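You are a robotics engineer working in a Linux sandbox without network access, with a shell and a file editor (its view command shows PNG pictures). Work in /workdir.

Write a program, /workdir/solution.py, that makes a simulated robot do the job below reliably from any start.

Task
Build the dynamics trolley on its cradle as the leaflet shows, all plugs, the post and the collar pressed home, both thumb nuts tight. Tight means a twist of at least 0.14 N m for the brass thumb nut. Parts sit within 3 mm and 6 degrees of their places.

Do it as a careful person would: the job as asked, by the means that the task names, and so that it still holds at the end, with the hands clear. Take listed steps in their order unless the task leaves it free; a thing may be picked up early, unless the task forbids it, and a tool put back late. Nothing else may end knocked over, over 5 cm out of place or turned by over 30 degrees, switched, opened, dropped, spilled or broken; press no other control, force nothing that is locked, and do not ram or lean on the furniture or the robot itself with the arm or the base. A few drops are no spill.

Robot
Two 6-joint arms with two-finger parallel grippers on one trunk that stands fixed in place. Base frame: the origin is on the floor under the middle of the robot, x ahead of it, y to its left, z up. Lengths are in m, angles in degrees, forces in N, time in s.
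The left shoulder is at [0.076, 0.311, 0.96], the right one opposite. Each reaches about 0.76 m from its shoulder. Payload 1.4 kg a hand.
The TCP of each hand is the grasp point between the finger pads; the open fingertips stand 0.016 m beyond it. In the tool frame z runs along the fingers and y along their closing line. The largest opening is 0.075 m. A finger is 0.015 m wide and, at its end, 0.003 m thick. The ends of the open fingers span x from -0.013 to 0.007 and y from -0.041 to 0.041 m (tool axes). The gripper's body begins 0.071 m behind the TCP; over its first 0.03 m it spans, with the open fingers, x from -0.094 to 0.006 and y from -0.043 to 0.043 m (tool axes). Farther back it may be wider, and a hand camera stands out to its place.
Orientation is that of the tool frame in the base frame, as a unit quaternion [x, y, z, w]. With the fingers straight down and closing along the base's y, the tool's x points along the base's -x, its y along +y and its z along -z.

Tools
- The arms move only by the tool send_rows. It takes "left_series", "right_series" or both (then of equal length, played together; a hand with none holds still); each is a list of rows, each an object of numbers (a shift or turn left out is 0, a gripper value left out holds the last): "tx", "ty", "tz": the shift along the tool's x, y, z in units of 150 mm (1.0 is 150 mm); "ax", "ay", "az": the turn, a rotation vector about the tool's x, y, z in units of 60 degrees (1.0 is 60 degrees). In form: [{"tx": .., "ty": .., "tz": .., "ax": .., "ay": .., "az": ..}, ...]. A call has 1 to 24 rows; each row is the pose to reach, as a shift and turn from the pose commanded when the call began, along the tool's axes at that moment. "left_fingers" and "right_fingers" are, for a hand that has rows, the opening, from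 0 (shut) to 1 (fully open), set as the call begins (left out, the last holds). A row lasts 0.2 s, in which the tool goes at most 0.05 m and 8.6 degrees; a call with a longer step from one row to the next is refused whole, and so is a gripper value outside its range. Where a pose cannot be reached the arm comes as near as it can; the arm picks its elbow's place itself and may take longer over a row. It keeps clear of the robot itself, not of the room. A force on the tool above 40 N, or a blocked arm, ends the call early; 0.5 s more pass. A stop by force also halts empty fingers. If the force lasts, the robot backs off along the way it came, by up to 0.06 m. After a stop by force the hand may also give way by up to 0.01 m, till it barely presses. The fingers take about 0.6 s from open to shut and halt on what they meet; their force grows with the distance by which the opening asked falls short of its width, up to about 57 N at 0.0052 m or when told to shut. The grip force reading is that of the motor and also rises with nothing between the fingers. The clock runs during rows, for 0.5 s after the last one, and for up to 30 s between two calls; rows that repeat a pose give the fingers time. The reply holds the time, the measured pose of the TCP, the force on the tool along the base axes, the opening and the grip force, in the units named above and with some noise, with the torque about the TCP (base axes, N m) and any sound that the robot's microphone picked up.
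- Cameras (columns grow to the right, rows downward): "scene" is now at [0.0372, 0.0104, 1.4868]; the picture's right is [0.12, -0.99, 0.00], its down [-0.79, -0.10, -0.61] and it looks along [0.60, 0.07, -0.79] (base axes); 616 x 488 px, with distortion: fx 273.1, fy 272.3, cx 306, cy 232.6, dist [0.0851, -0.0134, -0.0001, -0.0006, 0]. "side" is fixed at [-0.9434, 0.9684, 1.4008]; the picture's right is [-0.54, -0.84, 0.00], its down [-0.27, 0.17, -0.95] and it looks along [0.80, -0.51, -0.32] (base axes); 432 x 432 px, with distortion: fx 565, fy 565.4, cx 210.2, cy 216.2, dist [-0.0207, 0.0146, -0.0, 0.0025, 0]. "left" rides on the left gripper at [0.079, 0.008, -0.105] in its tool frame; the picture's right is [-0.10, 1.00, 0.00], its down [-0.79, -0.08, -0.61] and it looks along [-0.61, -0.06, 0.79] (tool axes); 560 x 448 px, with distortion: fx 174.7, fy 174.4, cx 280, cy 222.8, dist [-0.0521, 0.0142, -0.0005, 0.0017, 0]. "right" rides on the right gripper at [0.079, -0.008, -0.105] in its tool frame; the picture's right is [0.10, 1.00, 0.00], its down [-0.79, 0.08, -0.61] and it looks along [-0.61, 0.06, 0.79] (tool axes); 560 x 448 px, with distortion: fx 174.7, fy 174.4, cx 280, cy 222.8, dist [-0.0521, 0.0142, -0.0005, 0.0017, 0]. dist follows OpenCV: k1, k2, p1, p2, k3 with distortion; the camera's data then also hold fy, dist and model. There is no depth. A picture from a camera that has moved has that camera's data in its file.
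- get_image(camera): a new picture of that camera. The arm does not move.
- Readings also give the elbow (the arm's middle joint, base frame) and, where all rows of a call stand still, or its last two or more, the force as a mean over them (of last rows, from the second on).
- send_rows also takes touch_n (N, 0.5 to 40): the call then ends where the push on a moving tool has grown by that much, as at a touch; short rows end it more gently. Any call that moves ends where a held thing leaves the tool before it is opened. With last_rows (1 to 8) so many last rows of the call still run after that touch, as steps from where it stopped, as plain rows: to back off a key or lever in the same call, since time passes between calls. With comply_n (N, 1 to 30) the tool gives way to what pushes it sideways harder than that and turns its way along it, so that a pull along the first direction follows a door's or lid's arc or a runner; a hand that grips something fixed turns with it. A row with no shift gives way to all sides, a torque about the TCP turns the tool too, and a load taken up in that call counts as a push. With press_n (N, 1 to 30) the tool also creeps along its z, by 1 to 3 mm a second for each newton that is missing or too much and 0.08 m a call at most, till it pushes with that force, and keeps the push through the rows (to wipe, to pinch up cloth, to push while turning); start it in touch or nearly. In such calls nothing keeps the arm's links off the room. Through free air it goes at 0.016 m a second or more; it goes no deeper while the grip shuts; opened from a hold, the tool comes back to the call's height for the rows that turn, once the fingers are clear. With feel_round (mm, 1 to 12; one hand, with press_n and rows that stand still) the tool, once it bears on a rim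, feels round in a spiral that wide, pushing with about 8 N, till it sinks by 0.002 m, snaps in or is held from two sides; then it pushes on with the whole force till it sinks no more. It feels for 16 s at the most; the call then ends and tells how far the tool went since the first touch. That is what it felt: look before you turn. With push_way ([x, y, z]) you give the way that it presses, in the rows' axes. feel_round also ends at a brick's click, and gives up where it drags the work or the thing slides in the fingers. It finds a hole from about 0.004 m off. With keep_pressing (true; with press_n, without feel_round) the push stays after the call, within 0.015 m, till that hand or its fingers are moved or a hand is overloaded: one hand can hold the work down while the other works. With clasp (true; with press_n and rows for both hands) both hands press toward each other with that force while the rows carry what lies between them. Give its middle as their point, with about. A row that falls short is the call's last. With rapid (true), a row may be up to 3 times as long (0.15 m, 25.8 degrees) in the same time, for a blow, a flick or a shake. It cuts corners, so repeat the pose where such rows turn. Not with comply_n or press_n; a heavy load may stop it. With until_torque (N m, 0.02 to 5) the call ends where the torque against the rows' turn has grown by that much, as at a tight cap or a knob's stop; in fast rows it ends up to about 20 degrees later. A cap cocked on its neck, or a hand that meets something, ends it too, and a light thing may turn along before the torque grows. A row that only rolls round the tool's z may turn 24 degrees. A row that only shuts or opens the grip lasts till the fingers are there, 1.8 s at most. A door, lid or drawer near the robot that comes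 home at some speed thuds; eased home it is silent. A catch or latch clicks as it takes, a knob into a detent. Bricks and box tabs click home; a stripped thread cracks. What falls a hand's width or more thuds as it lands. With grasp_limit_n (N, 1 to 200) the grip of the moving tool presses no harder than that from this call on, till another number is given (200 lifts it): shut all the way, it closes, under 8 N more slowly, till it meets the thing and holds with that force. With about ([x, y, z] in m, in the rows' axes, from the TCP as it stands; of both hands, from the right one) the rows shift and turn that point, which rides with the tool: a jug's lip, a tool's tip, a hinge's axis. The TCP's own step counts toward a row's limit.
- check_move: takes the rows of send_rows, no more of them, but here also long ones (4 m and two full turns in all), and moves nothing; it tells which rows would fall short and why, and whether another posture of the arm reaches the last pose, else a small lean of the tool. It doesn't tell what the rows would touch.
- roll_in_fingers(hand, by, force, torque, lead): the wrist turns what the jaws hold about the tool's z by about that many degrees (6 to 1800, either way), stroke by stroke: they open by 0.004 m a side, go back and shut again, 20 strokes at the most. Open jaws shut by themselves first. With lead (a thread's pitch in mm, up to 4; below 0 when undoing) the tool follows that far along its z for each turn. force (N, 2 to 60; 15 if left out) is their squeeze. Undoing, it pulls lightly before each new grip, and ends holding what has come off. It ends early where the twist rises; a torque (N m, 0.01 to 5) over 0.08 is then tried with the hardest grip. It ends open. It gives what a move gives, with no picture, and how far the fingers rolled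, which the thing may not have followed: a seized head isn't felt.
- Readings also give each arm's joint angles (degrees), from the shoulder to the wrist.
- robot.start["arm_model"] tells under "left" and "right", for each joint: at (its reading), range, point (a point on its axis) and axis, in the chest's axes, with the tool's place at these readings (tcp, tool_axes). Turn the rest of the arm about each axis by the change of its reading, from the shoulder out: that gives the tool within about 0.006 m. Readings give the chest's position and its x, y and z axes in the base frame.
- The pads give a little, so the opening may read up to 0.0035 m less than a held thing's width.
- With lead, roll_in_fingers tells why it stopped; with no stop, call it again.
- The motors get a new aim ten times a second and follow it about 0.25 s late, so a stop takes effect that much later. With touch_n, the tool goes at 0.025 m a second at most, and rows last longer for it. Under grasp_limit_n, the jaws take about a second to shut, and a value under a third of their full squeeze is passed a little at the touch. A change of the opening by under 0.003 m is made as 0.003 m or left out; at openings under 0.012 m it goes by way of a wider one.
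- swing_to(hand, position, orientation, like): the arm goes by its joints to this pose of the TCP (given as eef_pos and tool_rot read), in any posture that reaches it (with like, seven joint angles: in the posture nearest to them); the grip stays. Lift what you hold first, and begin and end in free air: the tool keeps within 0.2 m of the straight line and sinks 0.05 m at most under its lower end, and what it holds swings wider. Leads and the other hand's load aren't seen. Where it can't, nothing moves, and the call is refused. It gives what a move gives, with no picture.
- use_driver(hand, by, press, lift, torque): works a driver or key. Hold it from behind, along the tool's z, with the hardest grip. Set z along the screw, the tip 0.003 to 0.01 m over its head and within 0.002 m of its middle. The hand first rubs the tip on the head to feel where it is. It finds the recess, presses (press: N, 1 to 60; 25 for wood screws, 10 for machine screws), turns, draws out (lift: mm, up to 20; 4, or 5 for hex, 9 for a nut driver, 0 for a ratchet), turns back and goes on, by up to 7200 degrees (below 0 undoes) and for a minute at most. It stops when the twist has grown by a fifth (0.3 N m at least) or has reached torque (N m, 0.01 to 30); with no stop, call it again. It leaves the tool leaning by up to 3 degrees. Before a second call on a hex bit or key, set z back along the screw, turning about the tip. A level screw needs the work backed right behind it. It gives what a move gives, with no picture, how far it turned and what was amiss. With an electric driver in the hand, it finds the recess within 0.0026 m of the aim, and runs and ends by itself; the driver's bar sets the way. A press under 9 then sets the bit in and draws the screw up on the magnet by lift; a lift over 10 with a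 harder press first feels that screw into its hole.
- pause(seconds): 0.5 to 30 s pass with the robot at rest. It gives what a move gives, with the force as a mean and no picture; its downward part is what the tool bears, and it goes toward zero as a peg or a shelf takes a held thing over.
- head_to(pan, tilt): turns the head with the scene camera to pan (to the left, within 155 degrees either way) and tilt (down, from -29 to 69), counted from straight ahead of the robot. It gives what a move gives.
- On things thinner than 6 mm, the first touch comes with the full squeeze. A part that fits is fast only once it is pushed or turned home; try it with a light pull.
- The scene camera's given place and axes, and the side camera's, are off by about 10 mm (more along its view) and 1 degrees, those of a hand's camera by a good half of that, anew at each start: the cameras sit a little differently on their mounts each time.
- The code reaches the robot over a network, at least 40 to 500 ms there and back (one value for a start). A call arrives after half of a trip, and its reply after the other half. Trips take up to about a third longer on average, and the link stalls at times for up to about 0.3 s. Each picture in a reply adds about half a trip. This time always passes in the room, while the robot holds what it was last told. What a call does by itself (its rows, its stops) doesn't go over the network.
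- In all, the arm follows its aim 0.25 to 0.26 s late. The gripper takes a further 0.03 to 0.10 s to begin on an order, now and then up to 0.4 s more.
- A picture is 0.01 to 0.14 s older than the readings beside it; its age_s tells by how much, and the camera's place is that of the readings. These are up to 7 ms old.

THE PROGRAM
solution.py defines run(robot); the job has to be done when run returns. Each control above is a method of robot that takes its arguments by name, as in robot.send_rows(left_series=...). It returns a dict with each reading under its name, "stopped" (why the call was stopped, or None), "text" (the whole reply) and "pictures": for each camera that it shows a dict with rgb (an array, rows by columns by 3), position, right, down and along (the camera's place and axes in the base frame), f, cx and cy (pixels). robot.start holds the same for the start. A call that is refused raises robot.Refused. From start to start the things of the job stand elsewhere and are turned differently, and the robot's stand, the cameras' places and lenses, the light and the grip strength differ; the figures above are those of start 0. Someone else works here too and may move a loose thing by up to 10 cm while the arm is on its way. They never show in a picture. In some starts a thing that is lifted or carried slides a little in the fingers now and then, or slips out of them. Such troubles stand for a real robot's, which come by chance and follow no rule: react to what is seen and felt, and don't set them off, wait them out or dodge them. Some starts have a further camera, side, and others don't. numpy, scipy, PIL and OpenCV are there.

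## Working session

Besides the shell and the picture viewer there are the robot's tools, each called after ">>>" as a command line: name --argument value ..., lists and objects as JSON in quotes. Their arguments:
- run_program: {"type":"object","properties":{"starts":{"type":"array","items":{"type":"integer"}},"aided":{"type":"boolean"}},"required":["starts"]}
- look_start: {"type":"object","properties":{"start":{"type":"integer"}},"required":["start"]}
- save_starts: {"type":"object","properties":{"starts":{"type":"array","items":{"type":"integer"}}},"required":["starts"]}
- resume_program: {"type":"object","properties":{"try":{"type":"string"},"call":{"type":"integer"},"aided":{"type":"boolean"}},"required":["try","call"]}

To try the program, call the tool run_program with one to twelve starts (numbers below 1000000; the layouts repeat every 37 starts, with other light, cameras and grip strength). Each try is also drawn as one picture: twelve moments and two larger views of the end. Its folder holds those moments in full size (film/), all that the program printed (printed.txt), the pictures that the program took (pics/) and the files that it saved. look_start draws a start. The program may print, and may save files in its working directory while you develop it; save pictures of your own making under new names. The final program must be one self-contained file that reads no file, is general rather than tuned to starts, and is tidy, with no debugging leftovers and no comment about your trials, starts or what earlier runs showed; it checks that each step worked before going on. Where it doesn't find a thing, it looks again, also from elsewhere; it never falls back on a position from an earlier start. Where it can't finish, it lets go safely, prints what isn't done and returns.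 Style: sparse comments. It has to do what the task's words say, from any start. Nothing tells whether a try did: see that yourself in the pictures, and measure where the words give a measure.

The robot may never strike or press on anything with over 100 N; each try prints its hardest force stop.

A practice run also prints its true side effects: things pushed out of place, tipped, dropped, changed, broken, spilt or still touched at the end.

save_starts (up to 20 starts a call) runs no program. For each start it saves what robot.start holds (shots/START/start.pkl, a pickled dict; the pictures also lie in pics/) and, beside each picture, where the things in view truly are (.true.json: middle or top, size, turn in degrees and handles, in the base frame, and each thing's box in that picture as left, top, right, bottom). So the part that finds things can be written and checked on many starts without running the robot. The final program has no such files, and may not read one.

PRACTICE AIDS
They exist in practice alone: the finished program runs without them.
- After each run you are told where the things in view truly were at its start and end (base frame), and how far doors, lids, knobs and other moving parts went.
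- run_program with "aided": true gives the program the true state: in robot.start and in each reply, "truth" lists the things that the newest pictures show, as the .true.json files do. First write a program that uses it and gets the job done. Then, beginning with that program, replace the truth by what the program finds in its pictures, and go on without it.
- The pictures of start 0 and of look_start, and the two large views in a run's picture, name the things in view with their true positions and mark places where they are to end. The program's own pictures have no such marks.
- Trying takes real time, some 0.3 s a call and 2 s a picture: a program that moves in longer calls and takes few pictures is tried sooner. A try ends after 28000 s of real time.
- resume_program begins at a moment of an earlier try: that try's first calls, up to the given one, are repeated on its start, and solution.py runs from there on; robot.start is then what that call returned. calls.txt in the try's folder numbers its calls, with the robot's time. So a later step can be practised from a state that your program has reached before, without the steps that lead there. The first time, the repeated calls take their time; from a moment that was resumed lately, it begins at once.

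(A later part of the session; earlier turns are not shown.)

```bash
cd /workdir && cat src/g_cell.py src/i_plan.py
```

```text
class Trouble(Exception):
    """A step did not work as meant."""


FAULTS = Trouble, ArithmeticError, ValueError, cv2.error


class Cell:
    """The robot and what it knows of the table: looking, clearances and moves."""

    def __init__(self, robot):
        self.robot, self.belief = robot, Belief()
        self.hands = [Hand(self.belief, name, robot.start) for name in HANDS]
        top, others = room_shapes(520, 0)
        self.table = Body(self.belief, 'table', top, None, at(z=TABLE), spread((0, 0, 1.5), 0))
        self.room = Body(self.belief, 'room', others, None, np.eye(4), np.zeros(6))
        self.head = Body(self.belief, 'scene', None, None, np.eye(4), np.zeros(6))
        self.things, self.current = [], None

    def other(self, hand):
        return self.hands[hand is self.hands[0]]

    def bodies(self):
        return self.hands + self.things + [self.table, self.room]

    def take_picture(self, hand):
        name = hand.name if hand else 'scene'
        picture = Picture(self.robot.get_image(camera=name)['pictures'][name])
        if hand:
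            hand.moved_to(hand.chain.solve(picture.stated @ inv(hand.mount)))
            hand.picture = picture
        return picture

    def look(self, hand, *wanted):
        """Takes a picture with a hand's camera; returns how well each wanted body shows in it."""
        picture = self.take_picture(hand)
        if not hand.held and hand.opening > 20:
            self.belief.fit(picture, hand.camera, self.bodies(), [hand])
        return self.belief.see(picture, hand.camera, self.bodies(), wanted)

    def gaps(self, tools, points, limit, ignore=()):
        """For each tool pose, the least distance of points in its frame to the things around."""
        if len(tools) > 500:
            points = np.broadcast_to(points, (len(tools), *points.shape[-2:]))
            return np.concatenate([self.gaps(tools[k:k + 500], points[k:k + 500], limit, ignore) for k in range(0, len(tools), 500)])
        world = apply(tools, points)
        best = np.full(world.shape[:-2], float(limit))
        low, high = world.reshape(-1, 3).min(0), world.reshape(-1, 3).max(0)
        for body in self.things + [self.table, self.room]:
            if body not in ignore and body.parent not in self.hands:
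                T = body.pose
                corners = apply(T, body.shape.corners)
                if (corners.min(0) - limit < high).all() and (corners.max(0) + limit > low).all():
                    best = np.minimum(best, body.shape.distance(apply(inv(T), world), limit).min(-1))
        return best

    def load_points(self, hand):
        points = hand_points(hand.name, hand.opening)
        return np.vstack([points, apply(hand.held.local, hand.held.shape.skin(5))]) if hand.held else points

    def arms_gap(self, hand, q, other_q, limit, links_only=False):
        """The least distance between the two arms, with what they hold."""
        other = self.other(hand)
        mine, theirs = hand.spheres(q), other.spheres(other_q)
        T, U = hand.pose_at(q), other.pose_at(other_q)
        best = min(limit, norm(mine[:, None] - theirs).min() - 84)
        for arm, tool, balls in ((hand, T, theirs), (other, U, mine)):
            best = min(best, arm.shape.distance(apply(inv(tool), balls), limit + 42).min() - 42)
        if not links_only and norm(T[:3, 3] - U[:3, 3]) < 480:
            points = apply(inv(U) @ T, self.load_points(hand))
            best = min(best, other.shape.distance(points, limit).min())
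            if other.held:
                best = min(best, other.held.shape.distance(apply(inv(other.held.local), points), limit).min())
        return best

    def clearance(self, hand, path, limit):
        links = self.room.shape.distance(np.array([hand.spheres(q)[4:] for q in path]), limit + 50).min(1) - 50
        return np.minimum(links, self.gaps(np.array([hand.pose_at(q) for q in path]), self.load_points(hand), limit))

    def is_free(self, hand, path, margin):
        """Whether a path keeps a margin to everything, or draws clear of what is closer at its ends."""
        other = self.other(hand).q
        tips = np.array([apply(hand.pose_at(q), [(0, 0, 30), (90, 0, -110), (-90, 0, -80)]) for q in path])
        run = np.r_[0, np.cumsum(norm(np.diff(tips, axis=0)).max(1) + 1e-6)]

        def keeps(gap, limit, spacing):
            along = np.linspace(0, run[-1], int(run[-1] / spacing) + 2)
            gaps = gap(np.array([np.interp(along, run, joint) for joint in path.T]).T, limit)
            ends = np.minimum(gaps[0] + 0.25 * np.maximum(along - 25, 0), gaps[-1] + 0.25 * np.maximum(along[::-1] - 25, 0))
            return (gaps >= np.minimum(ends, limit) - 1.5).all()

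        return (hand.chain.room(path, EASE).min() > min(hand.chain.room(path[0], EASE), 0) - 0.5
                and all(keeps(functools.partial(self.clearance, hand), margin, spacing) for spacing in (40, 9))
                and keeps(lambda qs, limit: np.array([self.arms_gap(hand, q, other, limit) for q in qs]), margin + 10, 22))

    def call(self, control, **arguments):
        try:
            reply = control(**arguments)
        except self.robot.Refused as refusal:
            raise Trouble(f'a move was refused: {refusal}') from None
        if self.current and 'snap' in (reply.get('heard') or ''):
            self.current.snapped = True
        for hand in self.hands:
            hand.read(reply)
        return reply

    def send(self, hand, aims, opening=None, **options):
        """Plays joint aims as rows."""
        if not np.isfinite(aims).all():
            raise Trouble(f'the {hand.name} arm cannot reach')
        scale = np.repeat([150, np.pi / 3], 3)
        if opening is not None:
            hand.asked = float(np.clip(opening, 0, 75))
            options[hand.name + '_fingers'] = hand.asked / 75
        rows, last = [], hand.aim
        low, high = hand.chain.bounds(21)
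        for aim in np.clip(aims, low + 0.005, high - 0.005):
            d = unstep(inv(hand.chain.pose(last)) @ hand.chain.pose(aim))
            count = int(max(norm(d[:3]) / 42, np.degrees(norm(d[3:])) / 7.8)) + 1
            rows += list(np.linspace(last, aim, count + 1)[1:])
            last = aim
        for first in range(0, len(rows), 24):
            back, part = inv(hand.chain.pose(hand.aim)), rows[first:first + 24]
            series = [dict(zip(('tx', 'ty', 'tz', 'ax', 'ay', 'az'), (unstep(back @ hand.chain.pose(q)) / scale).tolist()))
                      for q in part]
            reply = self.call(self.robot.send_rows, **{hand.name + '_series': series}, **options)
            hand.aim = part[-1]
            if reply['stopped']:
                for each in self.hands:
                    each.aim, each.synced = each.q, False
                hand.emptied = 'left the tool' in reply['stopped']
                raise Trouble(f'the {hand.name} arm stopped: {reply["stopped"]}')
            if 'out of reach' in reply['text']:
                hand.synced = False
                raise Trouble(f'the {hand.name} arm fell short')
        return reply

    def relax(self, hand, opening=None, **options):
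        """Takes the load off the joints where they stand, and works the fingers."""
        self.send(hand, [hand.q + hand.bias] * 2, opening, **options)

    def follow(self, hand, path, rest=1, free=True, **options):
        """Draws the joints along a path; in free air their friction is learnt from where they end."""
        before, last = hand.q, path[-2] if len(path) > 1 else hand.q
        if np.abs(path[-1] - last).max() > np.radians(2):
            path = path[:-1] + [last + (path[-1] - last) * share for share in (0.5, 0.75, 0.9, 1)]
        aims = hand.lead(path)
        self.send(hand, aims + aims[-1:] * rest, **options)
        goal = hand.pose_at(path[-1])
        if free and hand.synced and (norm(goal[:3, 3] - hand.pose[:3, 3]) > 20 or angle(goal, hand.pose) > 5):
            hand.synced = False
            raise Trouble(f'the {hand.name} arm is held up')
        pull = (hand.aim - hand.bias - path[-1]) / hand.friction(path[-1])
        moved = (np.abs(pull) > 0.99) & (np.abs(hand.q - before) > np.radians(0.1))
        miss = np.clip(path[-1] - hand.q, -0.008, 0.008) * moved * (free and hand.q[2] > np.radians(48))
        hand.drag = np.clip(hand.drag + 0.15 * miss * pull, 0.001, 0.02)
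        hand.trim = hand.trim + 0.12 * miss

    def slide(self, hand, T, pace=12.0, **options):
        """Moves the tool in a straight line, as far as the arm allows."""
        start = hand.pose
        count = int(max(norm(T[:3, 3] - start[:3, 3]), 3 * angle(start, T)) / pace) + 1
        self.follow(hand, [hand.nearest(blend(start, T, (k + 1) / count)) for k in range(count)], **options)

    def route(self, hand, goal, detours=27, margin=22):
        """A free path of the joints to the goal, or None."""
        def raised(q, height):
            for lift in (height, height / 2, 0):
                T = at(z=lift) @ hand.pose_at(q)
                if lift == 0 or hand.room(T) > 0:
                    return hand.joints(T)

        def backed(q):
            T = hand.pose_at(q) @ at(z=-70)
            return hand.joints(T) if hand.room(T) > 0 else q

        tops = [[raised(hand.q, h), raised(goal, h)] for h in (60, 140)] + [[backed(hand.q), backed(goal)]]
        ways = [[]] + tops + [[a, hand.home, b] for a, b in tops]
        ways += [[tops[k % 3][0], (hand.q + goal + hand.home) / 3 + self.belief.random.normal(0, 0.3, 6), tops[k // 3 % 3][1]]
                 for k in range(detours)]
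        for way in ways:
            path = [hand.q]
            for q in way + [goal]:
                A, B = hand.pose_at(path[-1]), hand.pose_at(q)
                size = max(norm(A[:3, 3] - B[:3, 3]) / 28, angle(A, B) / 6, np.degrees(np.abs(q - path[-1]).max()) / 6)
                path += list(np.linspace(path[-1], q, int(size) + 2)[1:])
            if self.is_free(hand, np.array(path), margin):
                return path[1:]
        return None

    def travel(self, hand, goal, opening=None, shoo=True):
        """Goes to a pose or to joint angles through free air; shoo sends the other arm out of the way if need be."""
        if goal.ndim == 2:
            pose, goal = goal, hand.nearest(goal)
            if norm((hand.pose_at(goal) - pose)[:3, 3]) > 15:
                raise Trouble(f'the {hand.name} arm cannot reach')
        other = self.other(hand)
        path = self.route(hand, goal) if not shoo or self.arms_gap(hand, goal, other.q, 22) >= 22 else None
        if path is None and shoo and np.abs(other.q - other.home).max() > 0.1:
            away = self.route(other, other.home) or self.route(other, other.home, margin=9)
            if away:
                self.follow(other, away)
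            path = self.route(hand, goal)
        path = path or self.route(hand, goal, margin=9)
        if path is None:
            raise Trouble(f'the {hand.name} arm has no free way')
        self.follow(hand, path, opening=opening)
        if not hand.synced and min(self.clearance(hand, [hand.q], 25)[0], self.arms_gap(hand, hand.q, other.q, 25)) >= 20:
            self.swing(hand, goal)

    def swing(self, hand, q):
        """An absolute move, after which the commanded pose is known again."""
        T = hand.chain.pose(q)
        self.call(self.robot.swing_to, hand=hand.name, position=(T[:3, 3] / 1000).tolist(),
                  orientation=Rotation.from_matrix(T[:3, :3]).as_quat().tolist(), like=np.insert(np.degrees(q), 2, 0).tolist())
        hand.aim, hand.synced = q, True

    def settle(self, hand, T, point, slack, tries=7):
        """Creeps to the pose till a point that rides with the tool is within slack; returns the miss in slacks.

        Its miss is counted after the shoulder alone has brought it to the right height."""
        local = apply(inv(T), point)
        for left in range(tries, -1, -1):
            now = hand.pose
            J = hand.jacobian(apply(now, local))
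            weights = np.eye(6)
            weights[:2, 2] = -J[:2, 1] / J[2, 1]
            weights /= slack[:, None]
            miss = weights @ np.r_[point - apply(now, local), rotvec(T[:3, :3] @ now[:3, :3].T)]
            size = max(norm(miss[:2]), np.abs(miss[2:]).max())
            if size < 1 or not left:
                return size
            # Each joint that moves may stick or jump, so as few as possible do.
            options = []
            for use in itertools.product((False, True), repeat=6):
                A = weights @ J * use
                change = np.linalg.solve(A.T @ A + np.eye(6) * 300, A.T @ miss)
                if any(use) and hand.chain.room(hand.q + change, EASE) > min(hand.chain.room(hand.q, EASE), 1) - 0.1:
                    scatter = np.hypot(hand.SCATTER, 0.25 * change)
                    options.append((((miss - A @ change) ** 2).sum() + ((A * scatter) ** 2).sum(), change))
            if not options:
                return size
            self.jog(hand, min(options, key=lambda option: option[0])[1])

    def jog(self, hand, change):
        """Moves joints by a little. Small steps are made as short pulses, which do not overshoot."""
        way, size, before = np.sign(change), np.abs(change), hand.q
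        rest = hand.q + hand.bias
        pulsed = (size < np.radians(0.45)) & (np.arange(6) > 0)
        first = rest + way * (hand.friction(hand.q) + np.where(pulsed, hand.stiction + 1.6 * size, size))
        then = np.where(pulsed, rest + change, first)
        self.send(hand, [np.where(way != 0, aim, hand.aim) for aim in (first, then)])
        short = np.clip(size - (hand.q - before) * way, -0.004, 0.004) * np.abs(way)
        hand.stiction = np.clip(hand.stiction + 0.8 * short * pulsed, -0.003, 0.012)
        hand.drag = np.clip(hand.drag + 0.4 * short * ~pulsed * (short < 0.7 * size), 0.001, 0.02)

    def push_aim(self, hand, force, point):
        load = hand.jacobian(point)[:3].T @ force / hand.STIFFNESS
        return hand.q + hand.bias + load + np.sign(load) * np.minimum(np.abs(load), hand.friction(hand.q))

    def push(self, hand, force, point):
        """Leans on what the hand touches, with a force at a point."""
        goal = self.push_aim(hand, force, point)
        count = int(np.degrees(np.abs(goal - hand.aim).max()) / 4) + 1
        self.send(hand, list(np.linspace(hand.aim, goal, count + 1)[1:]) + [goal])
Grip = collections.namedtuple('Grip', 'hand pose width')
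Grips = collections.namedtuple('Grips', 'poses widths costs plain overhangs')
PAD = np.array([(x, 0, z) for x in np.arange(-9.7, 5.6) for z in np.arange(-9.5, 16) if x > -4.5 - (16 - z)])
TIPS = np.array([(-4.7, 0, 16), (5.8, 0, 16)])
PLAY = 7.0


def make_grips(kind):
    """Tool poses in the part's frame with their widths and with costs that grow as the hold gets poorer.

    plain marks a thinned choice; overhangs tell how far beside a plug's pins the pads bear."""
    grips = []
    for frame, half, axes in kind.holds:
        for k, degrees, flip in itertools.product(map('xyz'.index, axes), range(0, 360, 10), BOTH):
            closing = flip * np.eye(3)[k]
            ahead = turn(np.eye(3)[k], degrees)[:3, :3] @ np.eye(3)[k - 1]
            facing = np.eye(4)
            facing[:3, :3] = np.c_[np.cross(closing, ahead), closing, ahead]
            reach = np.abs(ahead) @ half
            depths = np.arange(min(reach + 2.5, 13), max(3 - reach, -13), -0.5)
            points = hand_points('left', 2 * half[k] + 4)
            points = points[(points[:, 2] > -25) | (np.arange(len(points)) % 5 == 0)]
            for aside in (1, -2, -5, 4) if len(depths) else ():
                tools = facing @ np.array([at(aside, 0, depth - 16) for depth in depths])
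                deepest = bisect.bisect(tools, False, key=lambda T: kind.bulk.distance(apply(frame @ T, points), 3).min() > 1.2)
                for n, T in enumerate(tools[deepest::5 if reach < 9 else 7]):
                    pad = apply(T, PAD)
                    pad = pad[(np.abs(pad) <= np.maximum(half, 2.5)).all(1)]
                    if len(pad) >= 17 and kind.bulk.distance(apply(frame @ T, points), 3).min() > 1.2:
                        middle = apply(frame, pad.mean(0))
                        lever = np.cross(middle - kind.shape.centre, frame[:3, k]) * (1, 1, 1 if kind.flips else 0.3)
                        cost = 70 / len(pad) + 0.025 * norm(lever) + 0.05 * abs(aside - 1)
                        plain = degrees % 30 == 0 and aside == 1 and n % 2 == 0
                        grips.append((frame @ T, 2 * half[k], cost, plain, norm(np.maximum(np.abs(middle[:2]) - kind.row, 0))))
    return Grips(*map(np.array, zip(*grips)))


def unlikeness(poses, others):
    """About how far, in mm, the pads lie apart in two poses of the tool."""
    return (np.abs(poses - others) * (25, 25, 25, 1)).max((-2, -1))


def stand_off(part, grip, back=-EZ):
    """How far the hand has to back away from a grip, along a direction in its own frame, to be clear of the part."""
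    points = hand_points(grip.hand.name, 0)
    return next((d for d in range(18, 75, 4) if part.shape.distance(apply(grip.pose, points + d * back), 4).min() >= 4), 75)


class Stand:
    """How well a hand, with each of some grips, gets at a part in a given pose."""

    def __init__(self, cell, hand, part, pose, grips, widths, lift, strain, rocked=False):
        self.cell, self.hand, self.part, self.widths = cell, hand, part, widths
        self.lifts = np.array([at(z=z) for z in np.arange(0, lift + 8, 8.0)])
        self.tools = pose @ part.kind.same @ grips[:, None]
        room = np.minimum(hand.room(self.tools), hand.room(self.lifts[-1] @ self.tools))
        for x, y in itertools.product(BOTH, BOTH) if rocked and part.kind.corner.any() else ():
            room = np.minimum(room, hand.room(self.lifts[-1] @ pose @ part.kind.rocked(x, y) @ inv(pose) @ self.tools) + 3)
        lean = np.degrees(np.arccos(np.clip(-self.tools[..., 2, 2], -1, 1)))
        q = np.nan_to_num(np.degrees(hand.joints(self.tools)))
        # A leaning tool and a stretched arm both make the hand soft and clumsy.
        costs = strain * ((lean / 40) ** 2 + 0.006 * np.maximum(60 - q[..., 2], 0) ** 2) + np.abs(q[..., 5]) / 300
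        costs += 0.12 * np.maximum(16 - room, 0) + np.maximum(5 - room, 0)
        self.costs, self.room = np.where((room > -2) & (lean < 82), costs, np.inf), room
        i, s = np.nonzero(self.costs < np.inf)
        if len(i):
            gaps = cell.gaps(self.tools[i, s], hand_points(hand.name, widths[i] + PLAY, False), 5, [part])
            self.costs[i, s] += np.where(gaps > 0, 0.1 * (5 - gaps), np.inf)
        self.checked = np.zeros(self.costs.shape, bool)

    def best(self, i):
        """The cost and the tool's pose for one grip, after a close check of the clearance."""
        while True:
            s = self.costs[i].argmin()
            if self.checked[i, s] or self.costs[i, s] == np.inf:
                return self.costs[i, s], self.tools[i, s]
            points = hand_points(self.hand.name, self.widths[i] + PLAY)
            gap = self.cell.gaps(self.lifts @ self.tools[i, s], points, 5, [self.part]).min()
            self.costs[i, s] += 0.1 * (5 - gap) ** 2 + 6 * max(1.3 - gap, 0) if gap > 0 else np.inf
            self.checked[i, s] = True

    def choice(self, extra, count):
        """The best grips here, no two alike."""
        found = []
        for i in np.argsort(self.costs.min(1) + extra):
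            if len(found) >= count or self.costs[i].min() == np.inf:
                break
            if (unlikeness(self.tools[found, 0], self.tools[i, 0]) > 5.5).all() and self.best(i)[0] < np.inf:
                found.append(i)
        return found


class Planner(Finder):
    """Chooses the grips that bring a part to its seat, from hand to hand if need be."""

    HANDOVER = 3.0

    def plan(self, part, holding=None, whim=0.0):
        """Returns a cost and the grips in turn. holding is the grip in which the part already is; whim varies the choice."""
        kind, seat = part.kind, part.carrier.pose @ part.place
        poses, widths, costs, plain, overhangs = kind.grips
        costs = costs + whim * self.belief.random.random(len(costs))
        for pose in part.failed:
            costs += unlikeness(poses[:, None], kind.same @ pose).min(1) < 9
        if holding:
            poses, widths = np.r_[poses, [holding.pose]], np.r_[widths, holding.width]
            costs, plain, overhangs = np.r_[costs, 0], np.r_[plain, False], np.r_[overhangs, 0]
        strain = 1.5 if kind.pressed else 1.0
        seats = {h: Stand(self, h, part, seat, poses, widths, part.travel + 10, strain, True) for h in self.hands}
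        for stand in seats.values():
            stand.costs += 0.12 * overhangs[:, None]
        queue, order, starts, best = [], itertools.count(), {}, (np.inf, None)
        if holding:
            best = seats[holding.hand].best(len(poses) - 1)[0], [holding]
            starts[holding.hand] = [(0.0, len(poses) - 1, holding)]
        for hand in () if holding else self.hands:
            pick = Stand(self, hand, part, part.pose, poses, widths, 24, 0.5)

            def start(i):
                cost, tool = pick.best(i)
                return cost + costs[i], i, Grip(hand, inv(part.pose) @ tool, widths[i])

            floor = pick.costs.min(1) + seats[hand].costs.min(1) + costs
            for i in np.argsort(floor):
                if floor[i] < best[0] and start(i)[0] + seats[hand].best(i)[0] < best[0]:
                    best = start(i)[0] + seats[hand].best(i)[0], [start(i)[2]]
            if best[0] > self.HANDOVER + 2:
                starts[hand] = [start(i) for i in pick.choice(costs, 70)]
        if best[0] < self.HANDOVER + 2:
            return best
        ends = {h: seats[h].choice(costs - 0.12 * overhangs, 90) for h in self.hands}
        least = {h: min([seats[h].best(i)[0] + costs[i] for i in ends[h]], default=np.inf) for h in self.hands}
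        rest = {h: self.HANDOVER + min(least[self.other(h)], least[h] + self.HANDOVER + 0.4) for h in self.hands}
        for hand, options in starts.items():
            for cost, i, grip in options:
                heapq.heappush(queue, (cost + rest[hand], next(order), cost, i, [grip], False))
        middle = np.flatnonzero(plain & (costs < 1.6))
        same = kind.same[::2] if kind.round else kind.same
        done = set()
        while queue and queue[0][0] < best[0]:
            _, _, cost, i, chain, last = heapq.heappop(queue)
            grip = chain[-1]
            if not last and ((grip.hand, i) in done or len(done) >= 150):
                continue
            if len(chain) > 1 and (self.hands_gap(*chain[-2:]) < 2.5 or self.meeting(part, *chain[-2:]) is None):
                continue
            if last:
                return cost, chain
            done.add((grip.hand, i))
            taker = self.other(grip.hand)
            others = np.union1d(middle if len(chain) < 3 else [], ends[taker]).astype(int)
            tools = same @ poses[others, None]
            gaps = self.rough_gaps(grip, taker, tools, widths[others])
            for n, j in enumerate(others):
                for s in np.argsort(-gaps[n])[:3]:
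                    if gaps[n, s] > 2.5:
                        total = cost + self.HANDOVER + costs[j] + 0.15 * (8 - gaps[n, s])
                        longer = chain + [Grip(taker, tools[n, s], widths[j])]
                        if j in ends[taker]:
                            whole = total + seats[taker].best(j)[0]
                            heapq.heappush(queue, (whole, next(order), whole, j, longer, True))
                        if len(chain) < 3:
                            heapq.heappush(queue, (total + rest[taker], next(order), total, j, longer, False))
        return best

    @staticmethod
    def rough_gaps(grip, taker, tools, widths):
        """Distances between a hand that grips and the other hand at many poses."""
        gaps = np.full(tools.shape[:2], -1.0)
        n, s = np.nonzero(tools[..., :3, 2] @ grip.pose[:3, 2] < 0.6)
        shape = hand_shape(grip.hand.name, round(grip.width + PLAY / 2))
        for fine, stride in ((False, 1), (True, 7)):
            if len(n):
                points = hand_points(taker.name, widths[n] + PLAY / 2, fine)[:, ::stride]
                gaps[n, s] = shape.distance(apply(inv(grip.pose) @ tools[n, s], points), 8).min(1)
                n, s = n[gaps[n, s] > 2.5], s[gaps[n, s] > 2.5]
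        return gaps

    @staticmethod
    def hands_gap(first, second):
        """The least distance between two hands on one part, as either opens and backs away."""
        backing, least = np.array([at(z=-z) for z in (0, 10, 22, 40)]), 8
        for one, two in ((first, second), (second, first)):
            points = apply(inv(one.pose) @ two.pose @ backing, hand_points(two.hand.name, two.width + PLAY))
            least = min(least, hand_shape(one.hand.name, round(one.width)).distance(points, 8).min())
            if least < 2.5:
                break
        return least

    def meeting(self, part, giver, taker, spare=10):
        """A pose of the part over the free table at which both hands hold it at ease, or None."""
        random = np.random.default_rng(1)
        poses = np.tile(np.eye(4), (2500, 1, 1))
        poses[:, :3, :3] = Rotation.random(len(poses), random).as_matrix()
        poses[:, :3, 3] = random.uniform((-170, -60, 130), (-100, 60, 260), (len(poses), 3)) + self.cradle.pose[:3, 3] * (1, 0.5, 1)
        room = np.minimum(giver.hand.room(poses @ giver.pose), taker.hand.room(poses @ taker.pose))
        good = np.flatnonzero(room > spare)
        poses, room = poses[good], room[good]
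        for grip in (giver, taker) if len(good) else ():
            room = np.minimum(room, grip.hand.room(poses @ grip.pose @ at(z=-25 - stand_off(part, grip))))
        for k in np.argsort(0.05 * poses[:, 2, 3] - np.minimum(room, 28))[:25]:
            tools = [poses[k] @ grip.pose for grip in (giver, taker)]
            free = min(self.gaps(T, hand_points(grip.hand.name, 75), 25, [part]) for T, grip in zip(tools, (giver, taker)))
            joints = giver.hand.joints(tools[0]), taker.hand.joints(tools[1])
            if room[k] > spare and free >= 15 + spare and self.arms_gap(giver.hand, *joints, 30, links_only=True) >= 10 + spare:
                return poses[k]
        return None
```

```bash
cd /workdir && cat src/c_view.py && cat tmp/od3.py && cat dev/ed.py dev/build.py
```

```text
def tone(rgb):
    """Log brightness and two log colour ratios; their differences ignore exposure and tint."""
    log = np.log(rgb + np.float32(14))
    return log @ np.array([[0.2, 0.9, -0.45], [0.25, -0.9, -0.45], [0.1, 0, 0.9]], np.float32)


def likeness(tones, colour):
    return np.exp(-0.5 * (((tones - tone(np.array(colour))) / (0.25, 0.16, 0.22)) ** 2).sum(-1))


def lookup(image, uv):
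    flat = np.asarray(uv, np.float32).reshape(-1, 2)
    padded = np.zeros((len(flat) // 512 * 512 + 512, 2), np.float32)
    padded[:len(flat)] = flat
    out = cv2.remap(image, padded.reshape(-1, 512, 2), None, cv2.INTER_LINEAR, borderMode=cv2.BORDER_REPLICATE)
    return out.reshape(len(padded), -1)[:len(flat)].reshape(uv.shape[:-1] + (-1,))


class Picture:
    def __init__(self, data):
        self.rgb = np.asarray(data['rgb'], np.float32)
        self.f = np.array([data['f'], data.get('fy', data['f'])])
        self.middle = np.array([data['cx'], data['cy']])
        self.dist = np.array(data.get('dist', np.zeros(5)), float)
        self.size = np.array(self.rgb.shape[1::-1])
        self.stated = at(*np.array(data['position']) * 1000)
        self.stated[:3, :3] = Rotation.from_matrix(np.c_[data['right'], data['down'], data['along']]).as_matrix()
        self._tones = {}

    def tones(self, blur):
        if blur not in self._tones:
            self._tones[blur] = tone(cv2.GaussianBlur(self.rgb, (0, 0), blur))
        return self._tones[blur]

    def project(self, points):
        """Pixels of points in the camera's frame."""
        z = np.maximum(points[..., 2], 1e-3)
        x, y = np.clip(points[..., 0] / z, -3, 3), np.clip(points[..., 1] / z, -3, 3)
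        k1, k2, p1, p2, k3 = self.dist
        r2 = x * x + y * y
        s = np.minimum(r2, 5.0 if self.f[0] < 200 else 2.6)
        gain = 1 + s * (k1 + s * (k2 + s * k3))
        u = x * gain + 2 * p1 * x * y + p2 * (r2 + 2 * x * x)
        v = y * gain + 2 * p2 * x * y + p1 * (r2 + 2 * y * y)
        return np.stack([u, v], -1) * self.f + self.middle

    def rays(self, uv):
        K = np.array([[self.f[0], 0, self.middle[0]], [0, self.f[1], self.middle[1]], [0, 0, 1]])
        xy = cv2.undistortPoints(np.asarray(uv, float).reshape(-1, 1, 2), K, self.dist)[:, 0]
        return unit(np.c_[xy, np.ones(len(xy))])

    def slopes(self, camera, points):
        """Pixels of world points, and their change with a shift of the points."""
        local = apply(inv(camera), points)
        uv = self.project(local)
        return uv, np.stack([self.project(local + 0.01 * e) - uv for e in camera[:3, :3]], -1) * 100

    def inside(self, uv, margin=3):
        return ((uv > margin) & (uv < self.size - 1 - margin)).all(-1)


class Outline:
    """The visible colour edges of some of the bodies, as a camera should show them."""

    def __init__(self, picture, camera, bodies, wanted, spacing=2.0, width=1.6):
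        eye, back = camera[:3, 3], inv(camera)
        parts = []
        for b in wanted:
            shape, T = bodies[b]
            sight = shape.points - apply(inv(T), eye)
            facing = np.einsum('nkj,nj->nk', shape.faces, sight) < 0
            k = np.flatnonzero(np.where(shape.finish[shape.owner, 1] > 0, facing.any(1), facing[:, 0] != facing[:, 1]))
            local = apply(back @ T, shape.points[k])
            seen = (local[:, 2] > 15) & picture.inside(picture.project(local))
            k, local = k[seen], local[seen]
            ahead = picture.project(local + 0.01 * shape.tangents[k] @ (back @ T)[:3, :3].T)
            run = np.cumsum(norm(ahead - picture.project(local)) * 100 * shape.length[k]) / spacing
            k = k[np.diff(np.floor(run), prepend=0) > 0]
            out = unit(np.cross(shape.tangents[k], sight[k]))
            out *= np.sign((out * shape.faces[k].sum(1)).sum(1))[:, None]
            R = T[:3, :3].T
            parts.append((np.full(len(k), b), shape.owner[k], *shape.finish[shape.owner[k]].T,
                          apply(T, shape.points[k]), shape.tangents[k] @ R, out @ R))
        body, owner, shiny, shade, points, tangents, out = map(np.concatenate, zip(*parts))
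        uv, slope = picture.slopes(camera, points)
        along = unit(np.einsum('nij,nj->ni', slope, tangents))
        normal = np.c_[-along[:, 1], along[:, 0]]
        rate = np.einsum('ni,nij,nj->n', normal, slope, out)
        normal *= np.sign(rate)[:, None]
        offsets = np.array([-width, -0.4, 0.4, width])[:, None, None] / np.maximum(np.abs(rate), 0.05)[:, None]
        hit, solid, colour = cast(eye, unit(points + offsets * out - eye).reshape(-1, 3), bodies)
        hit, solid, colour = hit.reshape(4, -1), solid.reshape(4, -1), colour.reshape(4, -1, 3)
        inner, outer = 0.4 * colour[0] + 0.6 * colour[1], 0.6 * colour[2] + 0.4 * colour[3]
        keep = (hit[1] == body) & (solid[1] == owner) & (colour[:, :, 0] >= 0).all(0)
        # At its rim a shiny piece shows what lies behind it, dimmed.
        mirrors = shiny > 0
        inner[mirrors] = 0.78 * outer[mirrors]
        keep &= np.where(mirrors, outer.mean(1) > 90, norm(tone(np.abs(colour[2])) - tone(np.abs(colour[1]))) + shade > 0.17)
        self.picture = picture
        self.body, self.points, self.shade = body[keep], points[keep], shade[keep].astype(np.float32)
        self.uv, self.slope, self.normal = uv[keep], slope[keep], normal[keep]
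        self.inner, self.outer = inner[keep], outer[keep]
        self.contrast = tone(self.outer.astype(np.float32)) - tone(self.inner.astype(np.float32))

    def motion(self):
        """How each edge point's pixel follows a twist of its body about the world's origin."""
        return np.concatenate([self.slope, np.cross(self.points[:, None], self.slope)], 2)

    def contrasts(self, uv, blur, reach, pick=slice(None)):
        """The contrasts that the picture has at uv, and the nearest ones that the edges could have."""
        tones, shift = self.picture.tones(blur), self.normal[pick] * reach
        found = lookup(tones, uv + shift) - lookup(tones, uv - shift)
        wanted = np.broadcast_to(self.contrast[pick], found.shape).copy()
        wanted[..., 0] += np.clip(found[..., 0] - wanted[..., 0], -self.shade[pick], self.shade[pick])
        return found, wanted

    def match(self, uv=None, blur=0.7, reach=1.5, pick=slice(None)):
        """Per edge point, from 1 where the picture has the expected contrast down to -1."""
        found, wanted = self.contrasts(self.uv[pick] if uv is None else uv, blur, reach, pick)
        squares = np.einsum('...i,...i->...', found, found) + np.einsum('...i,...i->...', wanted, wanted)
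        return 2 * np.einsum('...i,...i->...', found, wanted) / (squares + 0.004 + 0.04 * self.shade[pick])

    def measure(self, uv, reach):
        """How far each edge lies from uv along its normal, in pixels, and a weight for that."""
        s = np.arange(-reach - 1.0, reach + 1.01, 0.5)
        side = np.c_[self.normal[:, 1], -self.normal[:, 0]][:, None] * 0.7
        line = uv[:, None] + s[:, None] * self.normal[:, None]
        rgb = sum(lookup(self.picture.rgb, line + k * side) for k in (-1, 0, 1)) / 3
        darker = self.contrasts(uv, 0.7, reach + 0.5)[1][:, :1] - self.contrast[:, :1]
        inner = (self.inner + 14) * np.exp(-darker / 0.55) - 14
        change, grey = self.outer - inner, unit(self.outer + inner)
        way = change - 0.6 * grey * (change * grey).sum(1, keepdims=True)
        profile = np.einsum('nsc,nc->ns', rgb, way / ((way * change).sum(1, keepdims=True) + 1))
        rise = profile[:, 2:] - profile[:, :-2]
        mid = rise[:, 1:-1]
        peak = (mid >= rise[:, :-2]) & (mid >= rise[:, 2:])
        k = np.argmax(peak * np.minimum(mid, 0.6) * np.exp(-0.5 * (s[2:-2] / reach) ** 2), 1)
        n = np.arange(len(k))
        a, b, c = rise[n, k], rise[n, k + 1], rise[n, k + 2]
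        offset = s[k + 2] + 0.25 * np.clip((a - c) / np.minimum(a - 2 * b + c, -1e-6), -1, 1)
        weight = peak[n, k] * np.clip(b / 0.2, 0, 1) * np.clip(b * norm(change) / 14, 0, 1)
        return offset, weight * np.clip(self.match(uv + offset[:, None] * self.normal) * 2, 0, 1)


class Cover:
    """Where something covers the large plain faces of the known scene: as greyness on wood, as streaks on the table."""

    def __init__(self, picture, camera, bodies, wanted):
        uv = np.stack(np.meshgrid(*(np.arange(0.5, size, 2) for size in picture.size)), -1)
        body, _, colour = cast(camera[:3, 3], picture.rays(uv) @ camera[:3, :3].T, bodies)
        faces = np.where(np.isin(body, wanted), np.round(colour[:, 0]) + 1000 * (body + 1), 0).reshape(uv.shape[:2])
        tones = picture.tones(0.7)
        odd = np.zeros(tones.shape[:2], np.float32)
        for face, first, count in zip(*np.unique(faces, return_index=True, return_counts=True)):
            plain = cv2.erode(cv2.resize(np.uint8(faces == face), picture.size.tolist()), np.ones((7, 7))) > 0
            if face and count > 400 and plain.sum() > 1500:
                off = (tones - np.median(tones[plain], 0)) * plain[..., None]
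                way = (tone(np.array(GREY)) - tone(colour[first]))[1:]
                if norm(way) > 0.25:
                    share = off[..., 1:] @ way / (0.6 * way @ way)
                else:
                    light = np.clip(128 + 300 * off[..., 0], 0, 255).astype(np.uint8)
                    share = cv2.morphologyEx(cv2.absdiff(light, cv2.medianBlur(light, 41)), cv2.MORPH_CLOSE, np.ones((7, 7))) / 36
                odd[plain] = np.clip(share[plain], 0, 1) - 0.4
        self.picture, self.camera = picture, camera
        self.layers = np.dstack([cv2.GaussianBlur(odd, (0, 0), 1), odd != 0, picture.tones(0.5)[..., :2]])

    def by_post(self, middles, axes, fine):
        """How well posts with these middles and axes explain it, about in square mm."""
        sights = unit(middles - self.camera[:3, 3])
        facing, side = np.minimum(np.abs((sights * axes).sum(1)), 1), unit(np.cross(axes, sights))
        frames = np.stack([side, np.cross(side, axes), axes], 1)

        def sample(*xyz):
            offsets = np.stack(np.broadcast_arrays(*xyz), -1)
            points = apply(inv(self.camera), middles[:, None] + offsets.reshape(-1, 3) @ frames)
            return lookup(self.layers, self.picture.project(points)).reshape(len(axes), *offsets.shape[:-1], -1)

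        along = np.arange(-27.5, 28, 3 if fine else 9)[:, None]
        radii, around = np.where(along < -16.5, 3.8, 5.6), np.arange(6) * np.pi / 3
        flank = sample(radii * (-0.7, 0, 0.7), 0, along)[..., 0].mean(2)
        if fine:
            inner, outer = (sample((radii + d) * BOTH, 0, along) for d in BOTH)
            flank += ((np.minimum(5 * norm((outer - inner)[..., 2:]), 1) - 0.4) * inner[..., 1] * outer[..., 1]).mean(2)
        # The foot of an upright post mirrors what it stands on. A shadow, unlike the post, goes on past its ends.
        flank = (flank * (1 - axes[:, 2:] * (0.5 - along.T / 59))).mean(1)
        beyond = sample((0, 0, 0, 0, -15, 15), 0, (-47, -39, 39, 47, 0, 0))[..., 0].mean(1) + 0.4
        top = sample(3.8 * np.cos(around), 3.8 * np.sin(around), 29.5)[..., 0].mean(1)
        return 600 * np.sqrt(1 - facing ** 2) * (flank - 1.2 * beyond * (1 - facing ** 2)) + 200 * facing * top
from od import *
from od2 import cell
def run(names):
    ds=[case(f'posts/{a}.pkl') for a in names]; c=cell(ds[0],names[0][:3]); c.head.local=at(37,10,1487)
    post=next(p for p in c.parts if p.name=='post'); post.carrier=next(p for p in c.parts if p.name=='deck'); post.place=at(0,0,13.8)
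    hand=c.hands[1]; it=iter(ds); c.view=lambda *a:True
    class Cam: pass
    def look(h,*a):
        d=next(it); h.picture=d['picture']; cell(d,names[0][:3])
        h.camera.parent=None; h.camera.local=d['camera']
    c.look=look; c.on_table=lambda:[]
    t=time.time(); r=c.trace_post(post,hand,c.floors(ds[0]['spot'])); T=ds[0]['truth']
    print(names[0],f'{r:.2f}',fmt(post.middle-np.array(T['centre'])*1000),fmt(post.pose[:3,2],2),T['tilt'],T['yaw'],f'{time.time()-t:.1f}s')
for a in sys.argv[1:]: run([a[:4]+n for n in a[4:].split(',')])
import resource; print(resource.getrusage(0).ru_maxrss/1e3)
class Edit:
    def __init__(s,f): s.f='/workdir/'+(f if '/' in f else [x for x in ('src/'+y for y in __import__('os').listdir('/workdir/src')) if x.startswith('src/'+f+'_')][0]); s.s=open(s.f).read()
    def __call__(s,a,b):
        assert a in s.s,a
        s.s=s.s.replace(a,b); open(s.f,'w').write(s.s); return s
    def between(s,a,b,new):
        i=s.s.index(a); j=s.s.index(b,i) if b else len(s.s); s.s=s.s[:i]+new+s.s[j:]; open(s.f,'w').write(s.s); return s
"""python3 dev/build.py [dbg]: joins src/*.py into solution.py; dbg adds the recorder and the log"""
import glob,sys,re
parts=[open(f).read().strip('\n') for f in sorted(glob.glob('/workdir/src/*.py'))]
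text='\n\n\n'.join(parts)+'\n'
if len(sys.argv)>1:
    lib=open('/workdir/dev/lib.py').read(); show=open('/workdir/dev/show.py').read()
    def cut(s,a,b): return s[s.index(a):s.index(b)]
    lab=re.search(r'def lab\(.*?(?=\ndef |\Z)',show,re.S).group(0)
    text+='\n\nimport sys,os,pickle,time,traceback\n'+lab+'\n'+cut(lib,'def overlay','def calls')+cut(lib,'def dump','def load')+cut(lib,'def fmt','def sheet')+'''
_run=run; Builder=talkative(Builder)
def run(robot):
    with open('log.txt','w') as f, contextlib.redirect_stdout(f):
        try: _run(Rec(robot))
        except Exception: traceback.print_exc(file=sys.stdout)
    print(''.join(l for l in open('log.txt') if not l.startswith('#'))[-1200:])
'''
    if sys.argv[1]!='dbg': text+=open(f'/workdir/dev/{sys.argv[1]}.py').read()
open('/workdir/solution.py','w').write(text)
```

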